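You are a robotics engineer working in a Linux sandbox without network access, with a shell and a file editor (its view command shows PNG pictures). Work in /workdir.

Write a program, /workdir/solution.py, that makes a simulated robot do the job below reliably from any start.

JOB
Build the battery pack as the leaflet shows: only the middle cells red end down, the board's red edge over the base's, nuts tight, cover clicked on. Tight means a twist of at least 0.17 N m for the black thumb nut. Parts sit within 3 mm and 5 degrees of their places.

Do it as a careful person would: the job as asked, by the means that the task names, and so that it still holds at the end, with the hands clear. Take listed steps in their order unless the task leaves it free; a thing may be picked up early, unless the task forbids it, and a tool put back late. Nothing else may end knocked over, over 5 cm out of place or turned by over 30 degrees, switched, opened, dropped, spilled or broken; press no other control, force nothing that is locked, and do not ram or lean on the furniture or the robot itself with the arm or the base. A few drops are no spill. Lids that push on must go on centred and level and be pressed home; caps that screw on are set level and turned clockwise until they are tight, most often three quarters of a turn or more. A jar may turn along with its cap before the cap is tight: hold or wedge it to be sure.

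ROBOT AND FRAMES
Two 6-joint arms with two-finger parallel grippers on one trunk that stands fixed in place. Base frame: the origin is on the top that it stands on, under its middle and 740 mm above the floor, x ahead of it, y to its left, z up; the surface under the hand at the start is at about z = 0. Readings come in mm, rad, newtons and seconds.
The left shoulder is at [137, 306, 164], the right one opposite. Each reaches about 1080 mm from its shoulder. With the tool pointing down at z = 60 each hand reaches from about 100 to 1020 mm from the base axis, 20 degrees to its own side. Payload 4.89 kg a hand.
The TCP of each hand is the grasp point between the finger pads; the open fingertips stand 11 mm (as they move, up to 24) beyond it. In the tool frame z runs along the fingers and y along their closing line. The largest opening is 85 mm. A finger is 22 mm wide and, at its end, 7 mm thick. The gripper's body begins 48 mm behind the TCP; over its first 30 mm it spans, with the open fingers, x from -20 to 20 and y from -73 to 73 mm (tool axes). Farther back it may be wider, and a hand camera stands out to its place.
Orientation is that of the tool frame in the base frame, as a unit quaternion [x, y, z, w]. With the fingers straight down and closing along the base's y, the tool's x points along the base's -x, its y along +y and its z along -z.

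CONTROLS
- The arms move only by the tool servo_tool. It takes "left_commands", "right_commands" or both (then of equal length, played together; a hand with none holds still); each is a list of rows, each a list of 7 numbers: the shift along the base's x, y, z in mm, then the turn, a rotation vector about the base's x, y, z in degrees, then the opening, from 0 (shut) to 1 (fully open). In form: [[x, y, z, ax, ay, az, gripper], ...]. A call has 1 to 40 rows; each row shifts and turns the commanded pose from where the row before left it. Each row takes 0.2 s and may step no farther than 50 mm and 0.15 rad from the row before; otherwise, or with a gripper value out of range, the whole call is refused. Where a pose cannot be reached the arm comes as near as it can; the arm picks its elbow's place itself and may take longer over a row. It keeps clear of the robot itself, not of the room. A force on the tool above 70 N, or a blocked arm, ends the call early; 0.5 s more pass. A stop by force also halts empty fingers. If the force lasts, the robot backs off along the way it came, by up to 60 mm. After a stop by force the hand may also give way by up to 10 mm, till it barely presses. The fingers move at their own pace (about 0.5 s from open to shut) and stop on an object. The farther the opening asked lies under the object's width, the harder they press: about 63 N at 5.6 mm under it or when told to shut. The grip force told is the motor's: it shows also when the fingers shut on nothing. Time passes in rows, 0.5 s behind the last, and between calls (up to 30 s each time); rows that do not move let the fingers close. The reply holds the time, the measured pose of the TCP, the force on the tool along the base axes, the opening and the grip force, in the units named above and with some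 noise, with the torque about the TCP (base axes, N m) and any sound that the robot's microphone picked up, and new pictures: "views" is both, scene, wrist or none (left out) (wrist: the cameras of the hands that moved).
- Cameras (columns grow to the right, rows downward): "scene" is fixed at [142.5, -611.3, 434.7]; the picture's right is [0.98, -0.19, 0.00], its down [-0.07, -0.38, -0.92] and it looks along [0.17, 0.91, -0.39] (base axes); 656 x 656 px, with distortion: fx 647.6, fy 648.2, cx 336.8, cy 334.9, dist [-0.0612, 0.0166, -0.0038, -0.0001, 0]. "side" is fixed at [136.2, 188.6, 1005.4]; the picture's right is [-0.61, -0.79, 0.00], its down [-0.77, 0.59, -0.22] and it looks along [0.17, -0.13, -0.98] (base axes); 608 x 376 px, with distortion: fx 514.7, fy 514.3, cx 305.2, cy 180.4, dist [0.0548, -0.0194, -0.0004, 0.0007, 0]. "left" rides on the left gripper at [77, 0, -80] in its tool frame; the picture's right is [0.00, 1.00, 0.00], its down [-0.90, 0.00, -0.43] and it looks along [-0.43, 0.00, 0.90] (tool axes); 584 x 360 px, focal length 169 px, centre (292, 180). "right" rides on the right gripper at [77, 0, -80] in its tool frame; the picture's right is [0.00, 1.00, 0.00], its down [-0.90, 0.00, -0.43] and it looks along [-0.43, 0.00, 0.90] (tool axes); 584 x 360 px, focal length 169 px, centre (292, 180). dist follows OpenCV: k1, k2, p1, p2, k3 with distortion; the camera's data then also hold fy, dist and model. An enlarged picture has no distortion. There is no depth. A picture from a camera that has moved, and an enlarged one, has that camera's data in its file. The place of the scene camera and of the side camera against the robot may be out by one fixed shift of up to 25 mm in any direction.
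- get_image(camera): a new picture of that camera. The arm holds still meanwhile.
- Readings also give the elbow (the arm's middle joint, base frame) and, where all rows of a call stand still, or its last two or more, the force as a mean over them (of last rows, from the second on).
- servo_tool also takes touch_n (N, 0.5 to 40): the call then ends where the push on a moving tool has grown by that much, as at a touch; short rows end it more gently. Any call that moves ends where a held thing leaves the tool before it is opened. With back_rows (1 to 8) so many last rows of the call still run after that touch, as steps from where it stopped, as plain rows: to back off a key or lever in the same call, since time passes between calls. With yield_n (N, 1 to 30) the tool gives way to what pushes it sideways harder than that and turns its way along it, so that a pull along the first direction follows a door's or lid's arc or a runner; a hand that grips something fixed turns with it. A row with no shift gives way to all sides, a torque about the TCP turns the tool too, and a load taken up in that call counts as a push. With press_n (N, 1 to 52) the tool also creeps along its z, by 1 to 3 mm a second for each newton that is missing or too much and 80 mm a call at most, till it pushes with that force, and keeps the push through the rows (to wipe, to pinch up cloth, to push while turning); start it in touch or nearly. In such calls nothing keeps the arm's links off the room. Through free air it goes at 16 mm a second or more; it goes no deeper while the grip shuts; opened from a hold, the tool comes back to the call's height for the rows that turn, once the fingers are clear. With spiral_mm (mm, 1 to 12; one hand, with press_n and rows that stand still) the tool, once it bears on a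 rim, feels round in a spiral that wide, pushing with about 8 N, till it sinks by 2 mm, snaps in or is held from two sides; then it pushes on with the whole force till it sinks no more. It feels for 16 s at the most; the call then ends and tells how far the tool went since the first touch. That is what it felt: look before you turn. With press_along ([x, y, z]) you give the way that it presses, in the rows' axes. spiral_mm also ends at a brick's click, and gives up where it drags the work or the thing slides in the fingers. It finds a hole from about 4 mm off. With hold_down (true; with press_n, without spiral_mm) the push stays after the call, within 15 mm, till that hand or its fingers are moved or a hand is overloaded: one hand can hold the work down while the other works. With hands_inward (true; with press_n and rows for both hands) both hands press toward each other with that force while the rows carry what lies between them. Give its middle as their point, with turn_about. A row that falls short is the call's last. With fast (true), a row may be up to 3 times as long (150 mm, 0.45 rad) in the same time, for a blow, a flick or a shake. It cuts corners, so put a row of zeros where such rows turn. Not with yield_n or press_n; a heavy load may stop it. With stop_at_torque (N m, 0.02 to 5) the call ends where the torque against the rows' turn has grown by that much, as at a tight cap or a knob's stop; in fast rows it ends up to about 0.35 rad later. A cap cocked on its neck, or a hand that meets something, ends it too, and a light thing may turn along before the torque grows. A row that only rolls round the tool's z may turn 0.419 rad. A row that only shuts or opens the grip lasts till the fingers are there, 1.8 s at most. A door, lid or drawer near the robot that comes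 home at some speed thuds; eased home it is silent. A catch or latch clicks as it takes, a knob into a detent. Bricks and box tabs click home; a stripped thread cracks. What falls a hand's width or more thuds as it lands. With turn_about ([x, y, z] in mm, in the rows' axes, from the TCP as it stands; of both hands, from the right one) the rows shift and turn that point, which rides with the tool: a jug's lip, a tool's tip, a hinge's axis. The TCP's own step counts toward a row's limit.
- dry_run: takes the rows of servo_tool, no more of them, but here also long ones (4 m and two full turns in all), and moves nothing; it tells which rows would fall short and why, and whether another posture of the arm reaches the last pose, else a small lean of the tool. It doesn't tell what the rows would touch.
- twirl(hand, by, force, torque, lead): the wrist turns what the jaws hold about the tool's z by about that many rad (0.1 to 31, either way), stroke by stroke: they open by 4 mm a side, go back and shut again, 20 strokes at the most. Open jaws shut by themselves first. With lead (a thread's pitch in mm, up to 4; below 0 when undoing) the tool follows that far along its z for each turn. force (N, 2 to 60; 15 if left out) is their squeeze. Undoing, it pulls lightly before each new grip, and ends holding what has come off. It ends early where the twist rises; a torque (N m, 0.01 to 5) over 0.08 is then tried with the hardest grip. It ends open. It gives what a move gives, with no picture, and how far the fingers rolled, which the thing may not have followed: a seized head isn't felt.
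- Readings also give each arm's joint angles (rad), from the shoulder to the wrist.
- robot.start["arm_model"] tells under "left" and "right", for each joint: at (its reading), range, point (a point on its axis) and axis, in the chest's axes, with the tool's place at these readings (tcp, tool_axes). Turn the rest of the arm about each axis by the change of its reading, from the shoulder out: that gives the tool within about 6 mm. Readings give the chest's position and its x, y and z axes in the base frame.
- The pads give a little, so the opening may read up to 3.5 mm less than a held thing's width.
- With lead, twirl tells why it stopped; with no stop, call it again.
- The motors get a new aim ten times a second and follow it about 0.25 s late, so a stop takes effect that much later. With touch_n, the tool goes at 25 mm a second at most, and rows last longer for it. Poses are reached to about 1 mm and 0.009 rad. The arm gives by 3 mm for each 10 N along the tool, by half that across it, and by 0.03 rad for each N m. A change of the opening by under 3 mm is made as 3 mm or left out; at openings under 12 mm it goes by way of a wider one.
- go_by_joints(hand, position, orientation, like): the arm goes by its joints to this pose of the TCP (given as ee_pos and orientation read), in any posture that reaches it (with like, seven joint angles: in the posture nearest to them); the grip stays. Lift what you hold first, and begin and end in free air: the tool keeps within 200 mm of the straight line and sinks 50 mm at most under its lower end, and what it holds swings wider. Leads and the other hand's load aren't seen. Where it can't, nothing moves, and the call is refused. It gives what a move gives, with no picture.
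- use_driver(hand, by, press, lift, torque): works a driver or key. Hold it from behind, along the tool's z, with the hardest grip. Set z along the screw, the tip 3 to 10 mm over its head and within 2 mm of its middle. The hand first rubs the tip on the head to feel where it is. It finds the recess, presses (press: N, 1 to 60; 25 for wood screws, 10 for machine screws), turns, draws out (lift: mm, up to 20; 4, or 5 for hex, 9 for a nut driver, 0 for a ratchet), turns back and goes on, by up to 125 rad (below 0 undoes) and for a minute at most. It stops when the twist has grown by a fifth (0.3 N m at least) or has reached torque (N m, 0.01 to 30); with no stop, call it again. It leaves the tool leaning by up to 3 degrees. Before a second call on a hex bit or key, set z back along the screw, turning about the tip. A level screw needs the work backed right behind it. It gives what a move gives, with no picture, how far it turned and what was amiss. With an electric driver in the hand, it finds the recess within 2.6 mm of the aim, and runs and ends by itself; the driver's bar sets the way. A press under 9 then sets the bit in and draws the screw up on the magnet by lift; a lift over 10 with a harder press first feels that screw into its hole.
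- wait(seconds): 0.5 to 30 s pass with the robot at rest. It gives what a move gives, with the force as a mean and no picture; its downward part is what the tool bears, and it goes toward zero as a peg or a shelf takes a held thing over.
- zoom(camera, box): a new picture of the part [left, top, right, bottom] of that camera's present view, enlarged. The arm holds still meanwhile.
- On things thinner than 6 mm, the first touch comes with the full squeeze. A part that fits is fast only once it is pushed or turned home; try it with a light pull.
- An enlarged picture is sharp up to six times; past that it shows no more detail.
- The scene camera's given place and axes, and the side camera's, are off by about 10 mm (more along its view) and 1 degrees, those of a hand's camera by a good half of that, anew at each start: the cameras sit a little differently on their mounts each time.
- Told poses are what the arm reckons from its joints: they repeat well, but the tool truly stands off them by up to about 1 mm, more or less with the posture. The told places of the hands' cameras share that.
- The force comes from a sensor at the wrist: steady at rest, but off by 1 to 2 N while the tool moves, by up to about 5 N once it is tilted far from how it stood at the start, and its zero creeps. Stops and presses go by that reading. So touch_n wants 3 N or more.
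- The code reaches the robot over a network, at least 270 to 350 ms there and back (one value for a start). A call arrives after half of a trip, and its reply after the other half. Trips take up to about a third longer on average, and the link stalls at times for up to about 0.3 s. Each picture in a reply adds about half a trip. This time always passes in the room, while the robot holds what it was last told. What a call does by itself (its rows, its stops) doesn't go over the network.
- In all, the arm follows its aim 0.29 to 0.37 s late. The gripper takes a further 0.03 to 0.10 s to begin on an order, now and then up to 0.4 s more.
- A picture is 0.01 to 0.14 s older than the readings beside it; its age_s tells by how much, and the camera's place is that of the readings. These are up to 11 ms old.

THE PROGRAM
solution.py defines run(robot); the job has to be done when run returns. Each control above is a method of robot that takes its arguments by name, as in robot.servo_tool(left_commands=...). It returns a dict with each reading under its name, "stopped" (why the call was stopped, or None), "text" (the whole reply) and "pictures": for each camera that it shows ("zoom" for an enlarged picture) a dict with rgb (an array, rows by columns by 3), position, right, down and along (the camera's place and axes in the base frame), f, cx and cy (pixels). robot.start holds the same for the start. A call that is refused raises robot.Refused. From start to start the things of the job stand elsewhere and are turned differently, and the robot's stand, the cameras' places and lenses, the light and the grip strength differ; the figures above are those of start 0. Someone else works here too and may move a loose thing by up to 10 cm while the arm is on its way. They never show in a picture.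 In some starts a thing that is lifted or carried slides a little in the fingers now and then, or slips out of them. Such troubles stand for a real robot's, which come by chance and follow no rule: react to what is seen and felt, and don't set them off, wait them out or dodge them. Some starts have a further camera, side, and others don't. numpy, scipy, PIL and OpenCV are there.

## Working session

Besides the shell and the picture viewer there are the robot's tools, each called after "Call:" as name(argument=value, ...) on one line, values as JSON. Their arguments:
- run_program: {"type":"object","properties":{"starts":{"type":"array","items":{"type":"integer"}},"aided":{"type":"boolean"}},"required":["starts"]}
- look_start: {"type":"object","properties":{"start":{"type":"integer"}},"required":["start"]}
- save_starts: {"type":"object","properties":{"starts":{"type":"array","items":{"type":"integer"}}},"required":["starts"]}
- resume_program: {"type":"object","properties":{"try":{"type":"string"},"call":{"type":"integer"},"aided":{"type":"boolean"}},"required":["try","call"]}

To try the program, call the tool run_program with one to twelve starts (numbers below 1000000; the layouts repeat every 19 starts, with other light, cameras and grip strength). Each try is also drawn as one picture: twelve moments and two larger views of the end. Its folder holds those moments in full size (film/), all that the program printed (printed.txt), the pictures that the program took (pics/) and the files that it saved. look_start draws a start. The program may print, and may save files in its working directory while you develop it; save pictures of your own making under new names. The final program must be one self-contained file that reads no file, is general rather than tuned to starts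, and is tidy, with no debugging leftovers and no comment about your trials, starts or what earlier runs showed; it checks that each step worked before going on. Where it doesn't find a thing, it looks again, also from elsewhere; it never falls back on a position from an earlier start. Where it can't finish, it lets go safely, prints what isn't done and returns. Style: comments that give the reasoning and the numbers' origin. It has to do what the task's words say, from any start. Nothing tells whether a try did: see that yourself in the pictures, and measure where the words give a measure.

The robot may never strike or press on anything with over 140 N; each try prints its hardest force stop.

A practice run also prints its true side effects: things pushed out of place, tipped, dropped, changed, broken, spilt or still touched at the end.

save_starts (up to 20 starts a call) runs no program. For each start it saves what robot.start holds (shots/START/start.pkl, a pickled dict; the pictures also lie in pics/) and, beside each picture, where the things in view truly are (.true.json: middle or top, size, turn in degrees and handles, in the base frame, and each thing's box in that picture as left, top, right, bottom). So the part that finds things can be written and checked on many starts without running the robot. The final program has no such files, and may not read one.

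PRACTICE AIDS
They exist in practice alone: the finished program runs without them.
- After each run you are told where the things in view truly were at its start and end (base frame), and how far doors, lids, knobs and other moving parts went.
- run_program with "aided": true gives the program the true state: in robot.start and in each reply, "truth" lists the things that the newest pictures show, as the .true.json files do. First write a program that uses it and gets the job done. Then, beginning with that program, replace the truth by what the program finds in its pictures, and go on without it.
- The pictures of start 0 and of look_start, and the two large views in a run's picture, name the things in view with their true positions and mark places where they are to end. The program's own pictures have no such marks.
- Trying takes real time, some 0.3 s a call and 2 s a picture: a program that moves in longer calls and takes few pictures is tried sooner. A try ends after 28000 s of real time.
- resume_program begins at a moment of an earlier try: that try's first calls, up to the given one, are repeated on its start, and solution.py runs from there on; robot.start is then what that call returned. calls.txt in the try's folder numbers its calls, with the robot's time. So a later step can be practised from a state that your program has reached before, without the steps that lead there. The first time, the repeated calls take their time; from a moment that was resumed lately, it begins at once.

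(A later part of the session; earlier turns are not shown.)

```bash
cd /workdir && wc -l src/*.py && cat cfg.json && cat build.py && cat exp/devrun.py && cat src/a_core.py src/b_arm.py
```

```text
   103 src/a_core.py
   186 src/b_arm.py
    86 src/c_pic.py
   194 src/d_shape.py
    48 src/d_zhand.py
   208 src/e_fit.py
   187 src/f_parts.py
   226 src/g_find.py
   218 src/h_plan.py
   277 src/i_work.py
   108 src/i_zplan.py
   373 src/j_job.py
     5 src/k_run.py
  2219 total
{"keep":1,"exec":"/workdir/exp/plug.py","resume":"/workdir/runs/029_start0/s13.ckpt","call":727}
import sys,glob
src=''.join(open(f).read() for f in sorted(glob.glob('/workdir/src/*.py')))
for extra in sys.argv[1:]: src+='\n\n'+open(extra).read()
open('/workdir/solution.py','w').write(src.rstrip()+'\n')
# ---- development wrapper
import pickle, io, os, json, time, traceback
CFG = json.load(open('/workdir/cfg.json'))
LOG = open('log.txt', 'w'); NOTE = open('notes.txt', 'w')
np.set_printoptions(precision=2, suppress=True, linewidth=200)
class Spy:
    def __init__(s, robot): s.r = robot; s.n = 0; s.start = robot.start; s.Refused = robot.Refused; s.t = 0; s.pic = 0
    def __getattr__(s, name):
        f = getattr(s.r, name)
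        def call(**k):
            s.n += 1
            a = {x: (f'{len(v)} rows sum {np.array(v)[:, :6].sum(0)} g{v[-1][6]*85:.1f}' if x.endswith('commands') else v) for x, v in k.items() if x != 'views'}
            try: r = f(**k)
            except s.Refused as e: print(s.n, name, a, 'REFUSED', e, file=LOG, flush=True); raise
            s.t = r.get('time_s', s.t)
            side = k.get('hand') or ('left' if 'left_commands' in k else 'right')
            keep = [l for l in r['text'].split('\n') if not l.startswith(('left_', 'right_', 'chest', 'time_s')) and 'joints allow' not in l or l.startswith(tuple(side + x for x in ('_ee_pos', '_wrist_f', '_moment', '_grip_w')))]
            print(s.n, f'{s.t:.0f}s w{time.time() - T00:.0f}', name, a, '=>', ' | '.join(keep) if name != 'zoom' else '', file=LOG, flush=True)
            return r
        return call
SPY = None; T00 = time.time()
def note(*a):
    if len(a) >= 6 and isinstance(a[4], np.ndarray) and a[4].shape == (4, 4):
        A, B = a[4], a[5]; R = a[8][:3, :3] if len(a) > 8 else np.eye(3)
        s = f'{a[0]} {a[1]} {a[2]:.2f} {a[3]:.2f} at {B[:3,3].round(1)} d {(B[:3,3]-A[:3,3])@R} r {np.degrees(rotvec_of(B@inv(A)))@R}'
        if len(a) > 6:
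            p = a[6]; im = p.rgb[..., ::-1].copy(); m = EdgeMatch(p, a[7].shape, B, 0.5)
            for u, f, o in zip(p.project(apply(B, m.local)), m.found, m.offsets):
                cv2.circle(im, tuple(int(v) for v in u * 8), 8, (0, 255, 0) if f and abs(o) < 1.2 else (255, 0, 255), -1, cv2.LINE_AA, 3)
            name = f'n{SPY.n:04d}_{a[0].replace(" ","")}_{a[7].name}'
            cv2.imwrite(name + '.jpg', im)
            if CFG.get('keep'): pickle.dump(dict(rgb=p.rgb, f=p.f, centre=p.centre, told=p.told, tool=p.tool, err=p.arm.camera_error, width=p.arm.width, before=A, after=B), open(name + '.pkl', 'wb'))
    else:
        s = ' '.join(f'{x:.2f}' if isinstance(x, float) else (' | '.join(l for l in x.split('\n') if not l.startswith(('left_', 'right_', 'chest', 'time_s')) and 'joints allow' not in l) if isinstance(x, str) else str(x)) for x in a)
    print(SPY.n, f'{SPY.t:.0f}s w{time.time() - T00:.0f}', s, file=NOTE, flush=True)
def singles():
    d = {'kind' + k.name: k for k in NEEDED}; d.update({f'step{i}': s for i, s in enumerate(STEPS)})
    d.update({k: v for k, v in globals().items() if isinstance(v, type) and v.__module__ == Arm.__module__})
    d['robot'] = SPY
    return d
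def save(b, name):
    ids = {id(v): k for k, v in singles().items()}
    class P(pickle.Pickler):
        def persistent_id(s, o): return ids.get(id(o))
    P(open(name + '.ckpt', 'wb')).dump((SPY.n, b)); print(SPY.n, 'CHECKPOINT', name, file=NOTE, flush=True)
def restore(path):
    d = singles()
    class U(pickle.Unpickler):
        def persistent_load(s, k): return d[k]
    SPY.n, b = U(open(path, 'rb')).load(); return b
def run(robot):
    global SPY
    SPY = Spy(robot); t0 = time.time()
    try:
        if CFG.get('resume'):
            b = restore(CFG['resume']); b.__dict__.setdefault('lost', []); b.bench.__dict__.setdefault('blocked', []); [a.__dict__.setdefault('refused', []) for a in b.arms]; b.pack.kind = pack_kind(b.done); exec(CFG.get('fix', ''), dict(globals(), b=b)); r = SPY.wait(seconds=0.5)
            if CFG.get('call'): SPY.n = CFG['call'] + 1; [a.read(r) for a in b.arms]
            assert all(norm(a.pose[:3, 3] - r[a.side + '_ee_pos']) < 2 for a in b.arms), 'checkpoint does not match'
        else: b = Builder(SPY); b.take_stock(); save(b, 'stock'); b.persist(b.place_base); save(b, 's00')
        if CFG.get('exec'): exec(open(CFG['exec']).read(), dict(globals(), b=b)); return
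        for step in STEPS[len(b.done):CFG.get('until', 99)]:
            b.persist(b.attempt, step); save(b, f's{len(b.done):02d}')
    except Exception: print(traceback.format_exc()[-700:])
    finally: print('calls', SPY.n, 'sim', round(SPY.t), 'wall', round(time.time() - t0))
"""Builds the battery pack of the leaflet with two arms and their hand cameras.

All lengths are in mm, angles in rad unless they go through radians(), forces in N.
A pose is a 4 x 4 matrix. Sizes of parts and of the gripper were measured in enlarged
pictures from several sides.
"""
import itertools
from copy import copy
from functools import cached_property, lru_cache
from math import acos, atan2, ceil, cos, pi, radians, sin

import cv2
import numpy as np
from numpy.linalg import inv, norm
from scipy import ndimage
from scipy.sparse.csgraph import connected_components
from scipy.spatial import KDTree
from scipy.spatial.transform import Rotation

X, Y, Z = np.eye(3)


class Trouble(Exception):
    """A step did not go as planned; the caller looks again and retries."""


class GiveUp(Exception):
    """A step can't be done, and trying again would not help."""


# ---------------------------------------------------------------------------------------
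# Poses
# ---------------------------------------------------------------------------------------

def shift(x=0.0, y=0.0, z=0.0):
    T = np.eye(4)
    T[:3, 3] = x, y, z
    return T


def turn(rotvec):
    T = np.eye(4)
    T[:3, :3] = cv2.Rodrigues(np.array(rotvec, float))[0]
    return T


def frame(x_axis, y_axis, z_axis, origin):
    T = np.eye(4)
    T[:3] = np.column_stack([x_axis, y_axis, z_axis, origin])
    return T


def small_move(v):
    """The pose change for six numbers: a shift, then a rotation vector."""
    return shift(*v[:3]) @ turn(v[3:])


def rotvec_of(T):
    return Rotation.from_matrix(T[:3, :3]).as_rotvec()


def apply(T, points):
    """Many points moved by one pose, or one point by many."""
    return np.asarray(points) @ np.swapaxes(T[..., :3, :3], -1, -2) + T[..., :3, 3]


def placed(T, point):
    """T's orientation at another point."""
    return shift(*(np.asarray(point) - T[:3, 3])) @ T


def raised(T, height):
    return shift(z=height) @ T


def unit(v):
    return v / np.maximum(norm(v, axis=-1, keepdims=True), 1e-9)


def swing(a, b):
    """The shortest rotation that takes direction a to direction b."""
    axis = np.cross(a, b)
    return turn(unit(axis) * atan2(norm(axis), np.dot(a, b)))


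def yaw_of(T):
    return atan2(T[1, 0], T[0, 0])


def angle_between(A, B):
    return acos(min(1.0, max(-1.0, ((A[:3, :3] * B[:3, :3]).sum() - 1) / 2)))


def apart(A, B):
    """Distance and angle between two poses."""
    return norm(A[:3, 3] - B[:3, 3]), angle_between(A, B)


def pointing_down(point, yaw=0.0):
    """Tool pose with the fingers down; at yaw 0 the camera is on the robot's side."""
    return shift(*point) @ turn(Z * yaw) @ turn(Y * pi)


# ---------------------------------------------------------------------------------------
# Arms
# ---------------------------------------------------------------------------------------

JOINTS = [0, 1, 3, 4, 5, 6]      # the third of the seven readings is no real joint
FULL_OPENING = 85.0
ROW_MM, ROW_RAD = 42.0, 0.13     # a little under the 50 mm and 0.15 rad that a row may step


def between(A, B, share, roll):
    """A pose on the straight way from A to B that rolls by `roll` about the tool's z."""
    lean = rotvec_of(swing(A[:3, 2], B[:3, 2]))
    point = A[:3, 3] + share * (B[:3, 3] - A[:3, 3])
    return placed(turn(lean * share) @ A @ turn(Z * roll * share), point)


def roll_between(A, B):
    return yaw_of(inv(swing(A[:3, 2], B[:3, 2]) @ A) @ B)


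class Arm:
    """One arm: its kinematics, its last readings and its plain moves."""

    def __init__(self, robot, side):
        self.robot, self.side = robot, side
        self.sign = 1 if side == "left" else -1
        start = robot.start
        model = start["arm_model"][side]
        chest = frame(*start["chest axes"], start["chest position"])
        self.q_model = np.array(model["at"])[JOINTS]
        self.limits = np.array(model["range"])[JOINTS]
        self.points = apply(chest, np.array(model["point"])[JOINTS])
        self.axes = unit(np.array(model["axis"])[JOINTS] @ chest[:3, :3].T)
        self.tool_model = chest @ frame(*model["tool_axes"], model["tcp"])
        self.read(start)
        self.opening = FULL_OPENING          # the commanded opening
        self.told_mount = inv(self.pose) @ told_pose(start["pictures"][side])
        self.focal = start["pictures"][side]["f"]
        self.camera_error = np.eye(4)        # true camera pose in the told camera's frame
        self.refused = []                    # poses to which the robot would not let it go

    def read(self, reply):
        side = self.side
        rotation = Rotation.from_quat(reply[side + "_orientation"]).as_matrix()
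        self.pose = frame(*rotation.T, reply[side + "_ee_pos"])
        self.q = np.array(reply[side + "_joint angles"])[JOINTS]
        self.width = reply[side + "_grip_width"]
        self.force = np.array(reply[side + "_wrist_force"])
        self.moment = np.array(reply[side + "_moment"])
        self.stopped, self.text = reply["stopped"], reply["text"]

    @property
    def roll(self):
        """The wrist's angle, counted about the tool's z on either arm."""
        return self.q[5] * np.sign(self.axes[5] @ self.tool_model[:3, 2])

    def forward(self, q):
        """Tool pose, joint points and joint axes at the joint angles q."""
        T, points, axes = np.eye(4), [], []
        for point, axis, angle in zip(self.points, self.axes, q - self.q_model):
            points.append(apply(T, point))
            axes.append(T[:3, :3] @ axis)
            step = turn(axis * angle)
            step[:3, 3] = point - step[:3, :3] @ point
            T = T @ step
        return T @ self.tool_model, np.array(points), np.array(axes)

    def inverse(self, T, q):
        """Joint angles for T in the posture of the nearby angles q, or None."""
        for _ in range(12):
            now, points, axes = self.forward(q)
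            miss = T[:3, 3] - now[:3, 3]
            twist = cv2.Rodrigues(T[:3, :3] @ now[:3, :3].T)[0].ravel()
            if norm(miss) < 1 and norm(twist) < 0.005:
                margin = np.minimum(q - self.limits[:, 0], self.limits[:, 1] - q)
                # Near a straight elbow or wrist the joints would race.
                bent = q[2] > 0.3 and abs(sin(q[4])) > 0.25
                return q if margin.min() > 0.05 and bent else None
            jacobian = np.vstack([np.cross(axes, now[:3, 3] - points).T, axes.T])
            step = np.linalg.lstsq(jacobian, np.r_[miss, twist], rcond=None)[0]
            q = q + step * min(1.0, 0.5 / np.abs(step).max())
        return None

    def line(self, A, q, B):
        """Poses and joint angles along the straight way from A to B, or None.

        The wrist cannot go round and round, so the roll may have to go the long way."""
        short = roll_between(A, B)
        lean = norm(rotvec_of(swing(A[:3, 2], B[:3, 2])))
        for roll in sorted((short, short - 2 * pi, short + 2 * pi), key=abs):
            count = max(1, ceil(apart(A, B)[0] / 80), ceil((abs(roll) + lean) / 0.5))
            way, angles = [], q
            for i in range(1, count + 1):
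                T = between(A, B, i / count, roll)
                angles = self.inverse(T, angles)
                if angles is None:
                    break
                way.append((T, angles))
            else:
                return way
        return None

    def rows(self, poses, row_mm, row_rad):
        """Rows for servo_tool that lead from the measured pose through the poses."""
        rows, last = [], self.pose
        for T in poses:
            move, rotvec = T[:3, 3] - last[:3, 3], rotvec_of(T @ inv(last))
            count = max(1, ceil(norm(move) / row_mm), ceil(norm(rotvec) / row_rad))
            row = [*(move / count), *np.degrees(rotvec / count), self.opening / FULL_OPENING]
            rows += [[float(v) for v in row]] * count
            last = T
        return rows

    def still(self, count):
        return [[0.0] * 6 + [self.opening / FULL_OPENING]] * count

    def send(self, rows, **options):
        """Plays the rows; tells whether nothing stopped them."""
        for first in range(0, len(rows), 40):
            commands = {self.side + "_commands": rows[first:first + 40]}
            self.read(self.robot.servo_tool(**commands, views="none", **options))
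            if self.stopped:
                return False
        return True

    def follow(self, poses, row_mm=ROW_MM):
        """Goes through the poses in free air."""
        self.send(self.rows(poses, row_mm, ROW_RAD) + self.still(2))      # the arm lags by 1/3 s
        distance, angle = apart(self.pose, poses[-1])
        if self.stopped or distance > 8 or angle > 0.06:
            raise Trouble(f"the {self.side} arm did not get through: {self.stopped or 'it fell short'}")

    def feel(self, move, force, row_mm=4.0):
        """Shifts the tool till the push has grown by the force; tells whether it got all the way.

        It is one call, since each call measures the growth from its own start."""
        count = int(np.clip(ceil(norm(move) / row_mm), 1, 38))
        rows = self.rows([shift(*move) @ self.pose], norm(move) / count + 1e-6, 1)
        return self.send(rows + self.still(2), touch_n=force)

    def settle(self, T, within=0.3):
        """Comes down to T. Each move to the side lands some 0.3 mm off at random, whereas a
        plain descent keeps its line, so the hand corrects only till it has had a good landing."""
        self.follow([raised(T, 10)], 15)
        for height in (8, 6, 4, 2, 6, 4, 2):
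            if norm(T[:2, 3] - self.pose[:2, 3]) < within and apart(T, self.pose)[1] < 0.02 * within:
                break
            self.follow([raised(T, height)])
            within *= 1.1
        self.follow([raised(self.pose, T[2, 3] - self.pose[2, 3])])

    def rolls(self, angle, row_rad=0.41):
        """Rows that only roll about the tool's z, which may be 0.419 rad long."""
        count = max(1, ceil(abs(angle) / row_rad))
        return self.rows([self.pose @ turn(Z * angle / count)], 1, 1) * count

    def push(self, force, rows, **options):
        """Plays rows while it presses straight down; the push stays."""
        return self.send(rows, press_n=force, press_along=[0, 0, -1], **options)

    def relax(self):
        """Takes a push off. The arm gives by 0.4 mm a newton, and would lunge when it lets go."""
        self.send(self.rows([raised(self.pose, max(0, 0.4 * self.force[2] - 0.3))], 4, 1) + self.still(2))

    def press(self, force, rows=5, **options):
        self.push(force, self.still(rows), **options)
        text = self.text
        self.relax()
        return text

    def grip(self, opening):
        self.opening = float(np.clip(opening, 0, FULL_OPENING))
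        self.send(self.still(1))

    def clear_of_robot(self, poses):
        """Asks the robot whether this way keeps clear of its own body and other arm."""
        try:
            reply = self.robot.dry_run(**{self.side + "_commands": self.rows(poses, 1e4, 1.5)})
        except self.robot.Refused:
            return False
        return "fall short" not in reply["text"]

    def was_refused(self, T):
        return any(norm(T[:3, 3] - other[:3, 3]) < 15 and angle_between(T, other) < 0.15 for other in self.refused)
```

```bash
cd /workdir && cat src/j_job.py src/k_run.py
```

```text
# ---------------------------------------------------------------------------------------
# The job
# ---------------------------------------------------------------------------------------

class Step:
    """A part of the leaflet: its pose in the pack, how far over that it first engages, and
    the earlier step whose part has the holes for it."""

    def __init__(self, kind, place, entry, host=None):
        self.kind, self.place, self.entry, self.host = kind, place, entry, host
        # How far short it may stop and count as down; a nut's thread takes it the last 5 mm.
        self.slack = {NUT: 6.5, MODULE: 4, FUSE: 4}.get(kind, 2)
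        # From how far short it is well enough guided to be let go of and pressed home.
        self.tight = {NUT: 0, MODULE: 5.5, FUSE: 5.5}.get(kind, min(entry - 3, 15))


def on_studs(kind, x, z):
    return Step(kind, shift(x, 0, z), STUD_TOP - z)


SOCKET_TOP = 92
LOWER_HOLDER, TOP_BOARD = on_studs(HOLDER, 0, 14), on_studs(BOARD, 0, 79)
# The leaflet's order. The two middle cells, at x = 0, go in upside down.
STEPS = [LOWER_HOLDER,
         *(Step(CELL, shift(x, y, 14) if x else shift(x, y, 79) @ turn(Y * pi), 18, LOWER_HOLDER)
           for x, y in CELL_PLACES),
         *(on_studs(SPACER, x, 32) for x in STUDS),
         on_studs(HOLDER, 0, 61),
         TOP_BOARD,
         *(on_studs(NUT, x, 80.6) for x in STUDS),
         Step(MODULE, shift(-16, 0, SOCKET_TOP), PIN_LENGTH, TOP_BOARD),
         Step(FUSE, shift(16, 0, SOCKET_TOP), PIN_LENGTH, TOP_BOARD),
         Step(COVER, shift(z=6), 100)]
# The job asks for 0.17 N m. The reading is good to 0.02, and the pads slip at about 0.35.
TIGHT, TIGHT_ENOUGH = 0.24, 0.2


def pack_kind(steps):
    """What the pack looks like after some steps."""
    return stacked(tuple(steps)) if steps else BASE


@lru_cache(None)
def stacked(steps):
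    shape = Shape().add(BASE.shape, np.eye(4))
    for step in steps:
        shape.add(step.kind.shape, step.place)
    spots, normals = shape.spots.transpose(1, 0, 2)
    shows = np.ones(len(spots), bool)
    for solid in shape.solids:
        shows &= ~solid.hides(spots + normals, spots + 1000 * (normals + 1.5 * Z))
    shape.spots, shape.colours = shape.spots[shows], shape.colours[shows]
    broad = [step.kind for step in steps if step.kind in (HOLDER, BOARD, COVER)]
    return Kind("pack", shape, [BASE, *broad][-1].paints, [UPRIGHT], [], 1)


class Builder(Worker):

    def __init__(self, robot):
        super().__init__(robot)
        self.pack, self.done = None, []

    def loose(self, kind):
        return [part for part in self.bench.parts if part.kind is kind and part is not self.pack]

    def take_stock(self):
        """Finds all parts, and what else stands on the bench."""
        for arm in self.arms:
            note("calibrated", arm.side, calibrate(arm))
        first = pictures = self.survey()
        for look in range(2):
            for kind, count in NEEDED.items():
                if len(self.loose(kind)) < count:
                    self.bench.parts += find(pictures, kind, count - len(self.loose(kind)), self.bench.parts)
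            missing = [kind for kind, count in NEEDED.items() if len(self.loose(kind)) < count]
            if look or not missing:
                break
            pictures = self.survey(*ELSEWHERE)
        self.bench.set_relief(relief(first, self.bench.parts))
        if BASE in missing:
            raise GiveUp("the base is nowhere to be seen")
        self.pack, = self.loose(BASE)

    def make_room(self, parts, goal, play):
        """Begins to set a loose part aside that keeps the hand from some parts or their goal."""
        def gap(other):
            points = [goal[:3, 3], *(part.middle for part in parts)]
            return min(norm(other.middle - point) for point in points) - other.kind.radius
        for other in sorted(self.bench.parts, key=gap):
            if other is not self.pack and other not in parts and gap(other) < 130:
                rest = self.bench.with_parts([part for part in self.bench.parts if part is not other])
                without = Planner(self, rest, parts, goal, play)
                if any(without.leads_on(part, part, stops) for stops in (0, 1) for part in parts):
                    return Planner(self, self.bench, [other], None, play).begin()
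        return None

    def fetch(self, parts, goal, clear):
        """Takes one of some like parts in a grasp that fits a goal; gives the stance there."""
        for _ in range(8):
            for play in (2.5, 0):      # a tight squeeze is the last resort
                transfer = Planner(self, self.bench, parts, goal, play).begin(clear) or self.make_room(parts, goal, play)
                if transfer:
                    break
            else:
                raise self.lose(parts[0], "is out of reach as it seems to lie")
            part, pick, put, last = transfer
            if self.pick_up(part, pick):
                if last:
                    return put
                self.set_down(put)
        raise Trouble(f"no firm hold on the {parts[0].kind.name}")

    def set_aside(self):
        """Frees the hand of what it holds, at an open place."""
        part, planner = self.held, Planner(self, self.bench, [self.held], None)
        for place in planner.stopovers(part):
            for put in planner.stances(part, place, self.grasp, False):
                if planner.stands(self.arm, part, put) and self.travel(put.above(HOVER)):
                    return self.set_down(put)
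        raise GiveUp(f"there is no place to set the {part.kind.name} down")

    def cramped(self, step, pose):
        """Whether the hands would lack room for a step, with the base at a pose."""
        number, parts = STEPS.index(step), self.loose(step.kind)
        later = {other.kind for other in STEPS[number:]} - {step.kind}
        bench = self.bench.with_parts([Part(pack_kind(STEPS[:number]), pose), *(p for kind in later for p in self.loose(kind))])
        planner, part = Planner(self, bench, parts, pose @ step.place), parts[0]
        # The keyed module can be taken only by the side that is up. A nut needs room to turn.
        grasps = [grasp for grasp in planner.grasps if grasp.firm and (step.kind is not MODULE or (part.pose @ grasp.T)[2, 2] < -0.3)]
        fitting = (put for arm in self.by_readiness() for grasp in grasps
                   for put in planner.stances(part, None, grasp, False) if planner.stands(arm, part, put))
        return next(itertools.islice(fitting, 15 if step.kind is NUT else 0, None), None) is None

    def place_base(self):
        """Shifts the base if it stands too near the trunk or otherwise awkwardly, keeping
        within the 5 cm and 30 degrees by which things may be displaced."""
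        here = self.pack.pose
        outward = unit(here[:3, 3] * [1, 1, 0])
        # It may creep by a few millimetres while it is worked on.
        snags = [step for step in STEPS if self.loose(step.kind) and self.cramped(step, shift(*-4 * outward) @ here)]
        for way, twist in itertools.product((0, 45, -45, 90, -90) if snags else (), (0, 22, -22)):
            there = shift(*apply(turn(Z * radians(way)), 40 * outward)) @ here @ turn(Z * radians(twist))
            if self.bench.room(apply(there, BASE.skin), [self.pack]) > 8:
                if not any(self.cramped(step, shift(*-4 * outward) @ there) for step in snags + STEPS if self.loose(step.kind)):
                    note("base to", way, twist, [STEPS.index(s) for s in snags])
                    return self.set_down(self.fetch([self.pack], there, HOVER))

    def view_pack(self, step, put):
        """Carries the part over its seat, and on the way looks at the pack."""
        place = inv(self.pack.pose) @ put.pose
        clear = max(step.entry, self.pack.skin[:, 2].max() - apply(put.pose, step.kind.skin)[:, 2].min()) + 15
        over = put.above(clear)
        if step.kind in (HOLDER, BOARD, COVER):      # these would hide the pack
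            views = [over @ shift(x=-125 if step.kind is COVER else -95), over @ shift(y=120), over @ shift(y=-120)]
        else:                                        # a leaning hand has its camera low
            views = [raised(over, 110), over] if put.grasp.lean else [over, raised(over, 60)]
        if not any(self.travel(view) and self.sight(self.pack) for view in views):
            raise self.lose(self.pack, "is not where it was")
        put.pose = self.pack.pose @ place
        if step.host:      # it has up to a millimetre of play on the studs
            host = self.pack.pose @ step.host.place
            seen, share, _ = self.sight_on_pack(step.host, [0.7, 0.7, 0.4], [0.2, 0.2, 0.7])
            if share > 0.6:
                put.pose = seen @ inv(host) @ put.pose
        if not self.travel(put.above(clear)):
            raise Trouble("no way to the pack")
        self.sight_in_hand()
        distance, angle = apart(self.in_hand, inv(self.grasp.T))
        if distance > 12 or angle > 0.2:
            raise Trouble(f"the {step.kind.name} has slid too far in the fingers")

    def sight_on_pack(self, step, shifts, degrees):
        """Fits one of the pack's parts by itself to the last picture of the pack. Gives its
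        pose, and the shares of its edges and of its paint that are seen."""
        others = Part(pack_kind([other for other in self.done if other is not step]), self.pack.pose).solids
        T, share = close_fit(self.picture, step.kind, self.pack.pose @ step.place, shifts, degrees, 1.5, others)
        paint = paint_seen(self.picture, step.kind.shape, T, others)
        note("on pack", step.kind.name, share, paint, self.pack.pose @ step.place, T, self.picture, step.kind)
        return T, share, paint

    def insert(self, step, put):
        """Lowers the held part by feel; gives how far it stays short of its place."""
        arm = self.arm
        home = put.pose @ inv(self.in_hand)

        def short():
            self.check_hold()
            return arm.pose[2, 3] - home[2, 3]
        arm.settle(raised(home, step.entry + 3))
        note("settled", step.kind.name, 0, 0, raised(home, step.entry + 3), arm.pose)
        for _ in range(3):
            # Slowly while it enters and as it comes home, faster in between.
            legs = [(height, pace) for height, pace in ((step.entry - 4, 0.8), (3, 3)) if 3 <= height < short() - 1]
            for height, pace in legs if step.entry > 12 else []:
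                if not arm.feel((height - short()) * Z, 4 + pace, pace):
                    break
            else:
                arm.feel((-4 - short()) * Z, 5, 0.8)
            note("down", short(), arm.force)
            before = short()
            if before > step.slack:
                note("spiral", arm.press(15, 3, spiral_mm=3), short(), arm.force)
            if not step.slack < short() < before - 1:
                break
        return short()

    def place(self, step):
        """Fetches a step's part and lets go of it in its seat; gives how far short it was felt to be."""
        if not self.loose(step.kind):
            raise GiveUp(f"a {step.kind.name} is nowhere to be seen")
        put = self.fetch(self.loose(step.kind), self.pack.pose @ step.place, step.entry + 20)
        arm, part = self.arm, self.held
        for _ in range(2):
            self.view_pack(step, put)
            short = self.insert(step, put)
            if short <= max(step.slack, step.tight):
                break
            arm.feel((step.entry + 10 - short) * Z, 10)
        else:
            raise Trouble(f"the {step.kind.name} does not go in")
        if step.kind is COVER:
            note("cover", self.arm.press(48, 10), self.arm.pose[2, 3] - (put.pose @ inv(self.in_hand))[2, 3])
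        self.bench.parts.remove(part)
        self.count_done([*self.done, step])
        if step.kind is NUT:      # the fingers stay round it
            self.held = None
        else:
            self.let_go(put.opening)
        return short

    def count_done(self, steps):
        self.done, self.pack.kind = steps, pack_kind(steps)

    def go_over(self, point, yaws, what):
        """Brings the hand, fingers down, to 35 mm over a point of the pack."""
        poses = sorted((pointing_down(point, yaw) for yaw in yaws), key=lambda T: angle_between(T, self.arm.pose))
        if not any(self.travel(raised(T, 35)) for T in poses):
            raise Trouble(f"no way to the {what}")

    def check_seat(self, step):
        """Looks whether a step's part is on the pack; gives how far it stands over its place."""
        here, seat = self.arm.pose, self.pack.pose @ step.place
        for view in (here, *(pointing_down(seat[:3, 3] * [1, 1, 0] + SEARCH_HEIGHT * Z, yaw) for yaw in (0, pi / 2, -pi / 2))):
            if (view is here or self.travel(view)) and self.sight(self.pack):
                T, share, paint = self.sight_on_pack(step, [0.5, 0.5, 4], [1, 1, 1.5])
                if share > 0.45 and paint > 0.3:
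                    return T[2, 3] - (self.pack.pose @ step.place)[2, 3]
        self.count_done(self.done[:-1])
        self.bench.parts.append(Part(step.kind, step.kind.rested(seat)))
        raise self.lose(self.bench.parts[-1], "is not on the pack")

    def roll_range(self):
        """The angles between which the wrist can roll where it stands."""
        arm, hand, ends = self.arm, hand_skin(33, 7), []
        for limit in arm.limits[5] + [0.1, -0.1]:
            angles = []
            for angle in np.linspace(0, limit - arm.roll, 30):
                if self.bench.room(apply(arm.pose @ turn(Z * angle), hand), [self.pack]) < 5:
                    break
                angles.append(angle)
            while angles and not arm.clear_of_robot([arm.pose @ turn(Z * angle) for angle in angles[::-5][::-1]]):
                angles = angles[:-2]
            ends.append(arm.roll + (angles[-1] if angles else 0))
        return ends

    def screw(self, step):
        """Runs a nut down in strokes as long as the wrist allows, and tightens it.

        The fingers sweep over a socket, so their tips start each stroke 2 mm above it: the
        thread draws them down by 0.8 mm a turn. A push keeps the loose pack from turning along."""
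        arm = self.arm
        level = apply(self.pack.pose, [*step.place[:2, 3], SOCKET_TOP + 1.7 + fingertip(24)])
        if norm(arm.pose[:3, 3] - level) > 10:      # it comes back to a nut that it had to leave
            arm.opening = 33
            self.go_over(level, np.arange(4) * pi / 2, "nut")
            arm.settle(placed(arm.pose, level + 15 * Z))
            if not arm.feel(-15 * Z, 5, 2):
                raise Trouble("the fingers met something by the nut")
        level[:2] = arm.pose[:2, 3]
        low, high = self.roll_range()
        if high - low < 0.8:
            raise GiveUp("the wrist has no room to turn the nut")

        def take_anew():
            arm.relax()
            arm.grip(33)
            arm.follow([placed(swing(arm.pose[:3, 2], -Z) @ arm.pose, level + 0.5 * Z)])
            if not arm.send(arm.rolls(low - arm.roll) + arm.still(1), stop_at_torque=0.12):
                raise Trouble("the fingers met something by the nut")
            arm.follow([placed(swing(arm.pose[:3, 2], -Z) @ arm.pose, level)])
            idle = arm.moment[2]
            arm.grip(16)
            if arm.width < 21:
                raise Trouble("the nut is not between the fingers")
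            return idle
        turned = 0
        while turned < 10 * 2 * pi:      # six turns bring it down
            idle = take_anew()
            free = arm.push(8, arm.rolls(high - arm.roll) + arm.still(1), stop_at_torque=0.11)
            turned += arm.roll - low
            note("stroke", free, turned / 2 / pi, arm.pose[:3, 3] - level, arm.width, arm.force, arm.moment)
            # On its seat the twist grows by 0.2 N m a radian; it is read at rest after each bit.
            for bit in range(0 if free else 12):
                if arm.roll > high - 0.2 or arm.pose[2, 3] < level[2] - 1.2:
                    idle = take_anew()
                arm.push(12, arm.rolls(0.2, 0.1) + arm.still(3))
                twist = arm.moment[2] - idle
                note("bit", twist, arm.pose[:3, 3] - level, arm.width, arm.force)
                if twist > TIGHT or twist > TIGHT_ENOUGH and bit > 7:
                    return
                if twist < 0.05 and bit > 1:      # it only caught on the way
                    break
        raise Trouble("the nut does not get tight")

    def tighten(self, step):
        try:
            self.screw(step)
        finally:
            self.arm.relax()
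            self.arm.grip(33)
        self.arm.follow([raised(self.arm.pose, HOVER)], 10)

    def press_home(self, step):
        """Presses a part home with the fingertips; gives how far it then stands over its place."""
        arm, seat = self.arm, self.pack.pose @ step.place
        arm.opening = 7 if step.kind is SPACER else 0      # round the stud
        tips = np.r_[seat[:2, 3], apply(seat, step.kind.skin)[:, 2].max() + fingertip(arm.opening)]
        # The fingertips lie along a plug, and between the rows of cells on a holder.
        along = yaw_of(self.pack.pose) + (pi / 2 if step.kind in (MODULE, FUSE) else 0)
        self.go_over(tips, (along, along + pi), step.kind.name)
        arm.settle(raised(placed(arm.pose, tips), step.tight + 2), 0.6)
        arm.feel((tips[2] - 3 - arm.pose[2, 3]) * Z, 5, 0.8)
        note("on top", arm.pose[2, 3] - tips[2])
        note("pressed", arm.press(48, 8), arm.pose[2, 3] - tips[2])
        short = arm.pose[2, 3] - tips[2]
        arm.follow([raised(arm.pose, HOVER)], 10)
        return short

    def attempt(self, step):
        short = np.inf
        if step not in self.done:
            short = self.place(step)
        elif step.kind is NUT:
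            self.check_seat(step)
        if step.kind is NUT:
            self.tighten(step)
            if self.check_seat(step) > 2:
                raise Trouble("the nut is tight but not down")
        elif max(short, self.check_seat(step)) > 2 or step.kind in (MODULE, FUSE, COVER):
            if self.press_home(step) > 2:
                raise Trouble(f"the {step.kind.name} does not go home")
            self.check_seat(step)

    def recover(self):
        """After a trouble: gets the hand up and empty, and finds what was lost."""
        self.back_off()
        if self.held:
            self.set_aside()
        self.search()

    def persist(self, action, *arguments):
        """Does something, and after a trouble looks again and does it anew."""
        for tries in range(6):
            try:
                if tries:
                    self.recover()
                return action(*arguments)
            except Trouble as trouble:
                note("TROUBLE", trouble)
                print(f"Trouble: {trouble}.")
        raise GiveUp("too many troubles in a row")


def run(robot):
    builder = Builder(robot)
    builder.take_stock()
    for step in STEPS:
        builder.add(step)
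```

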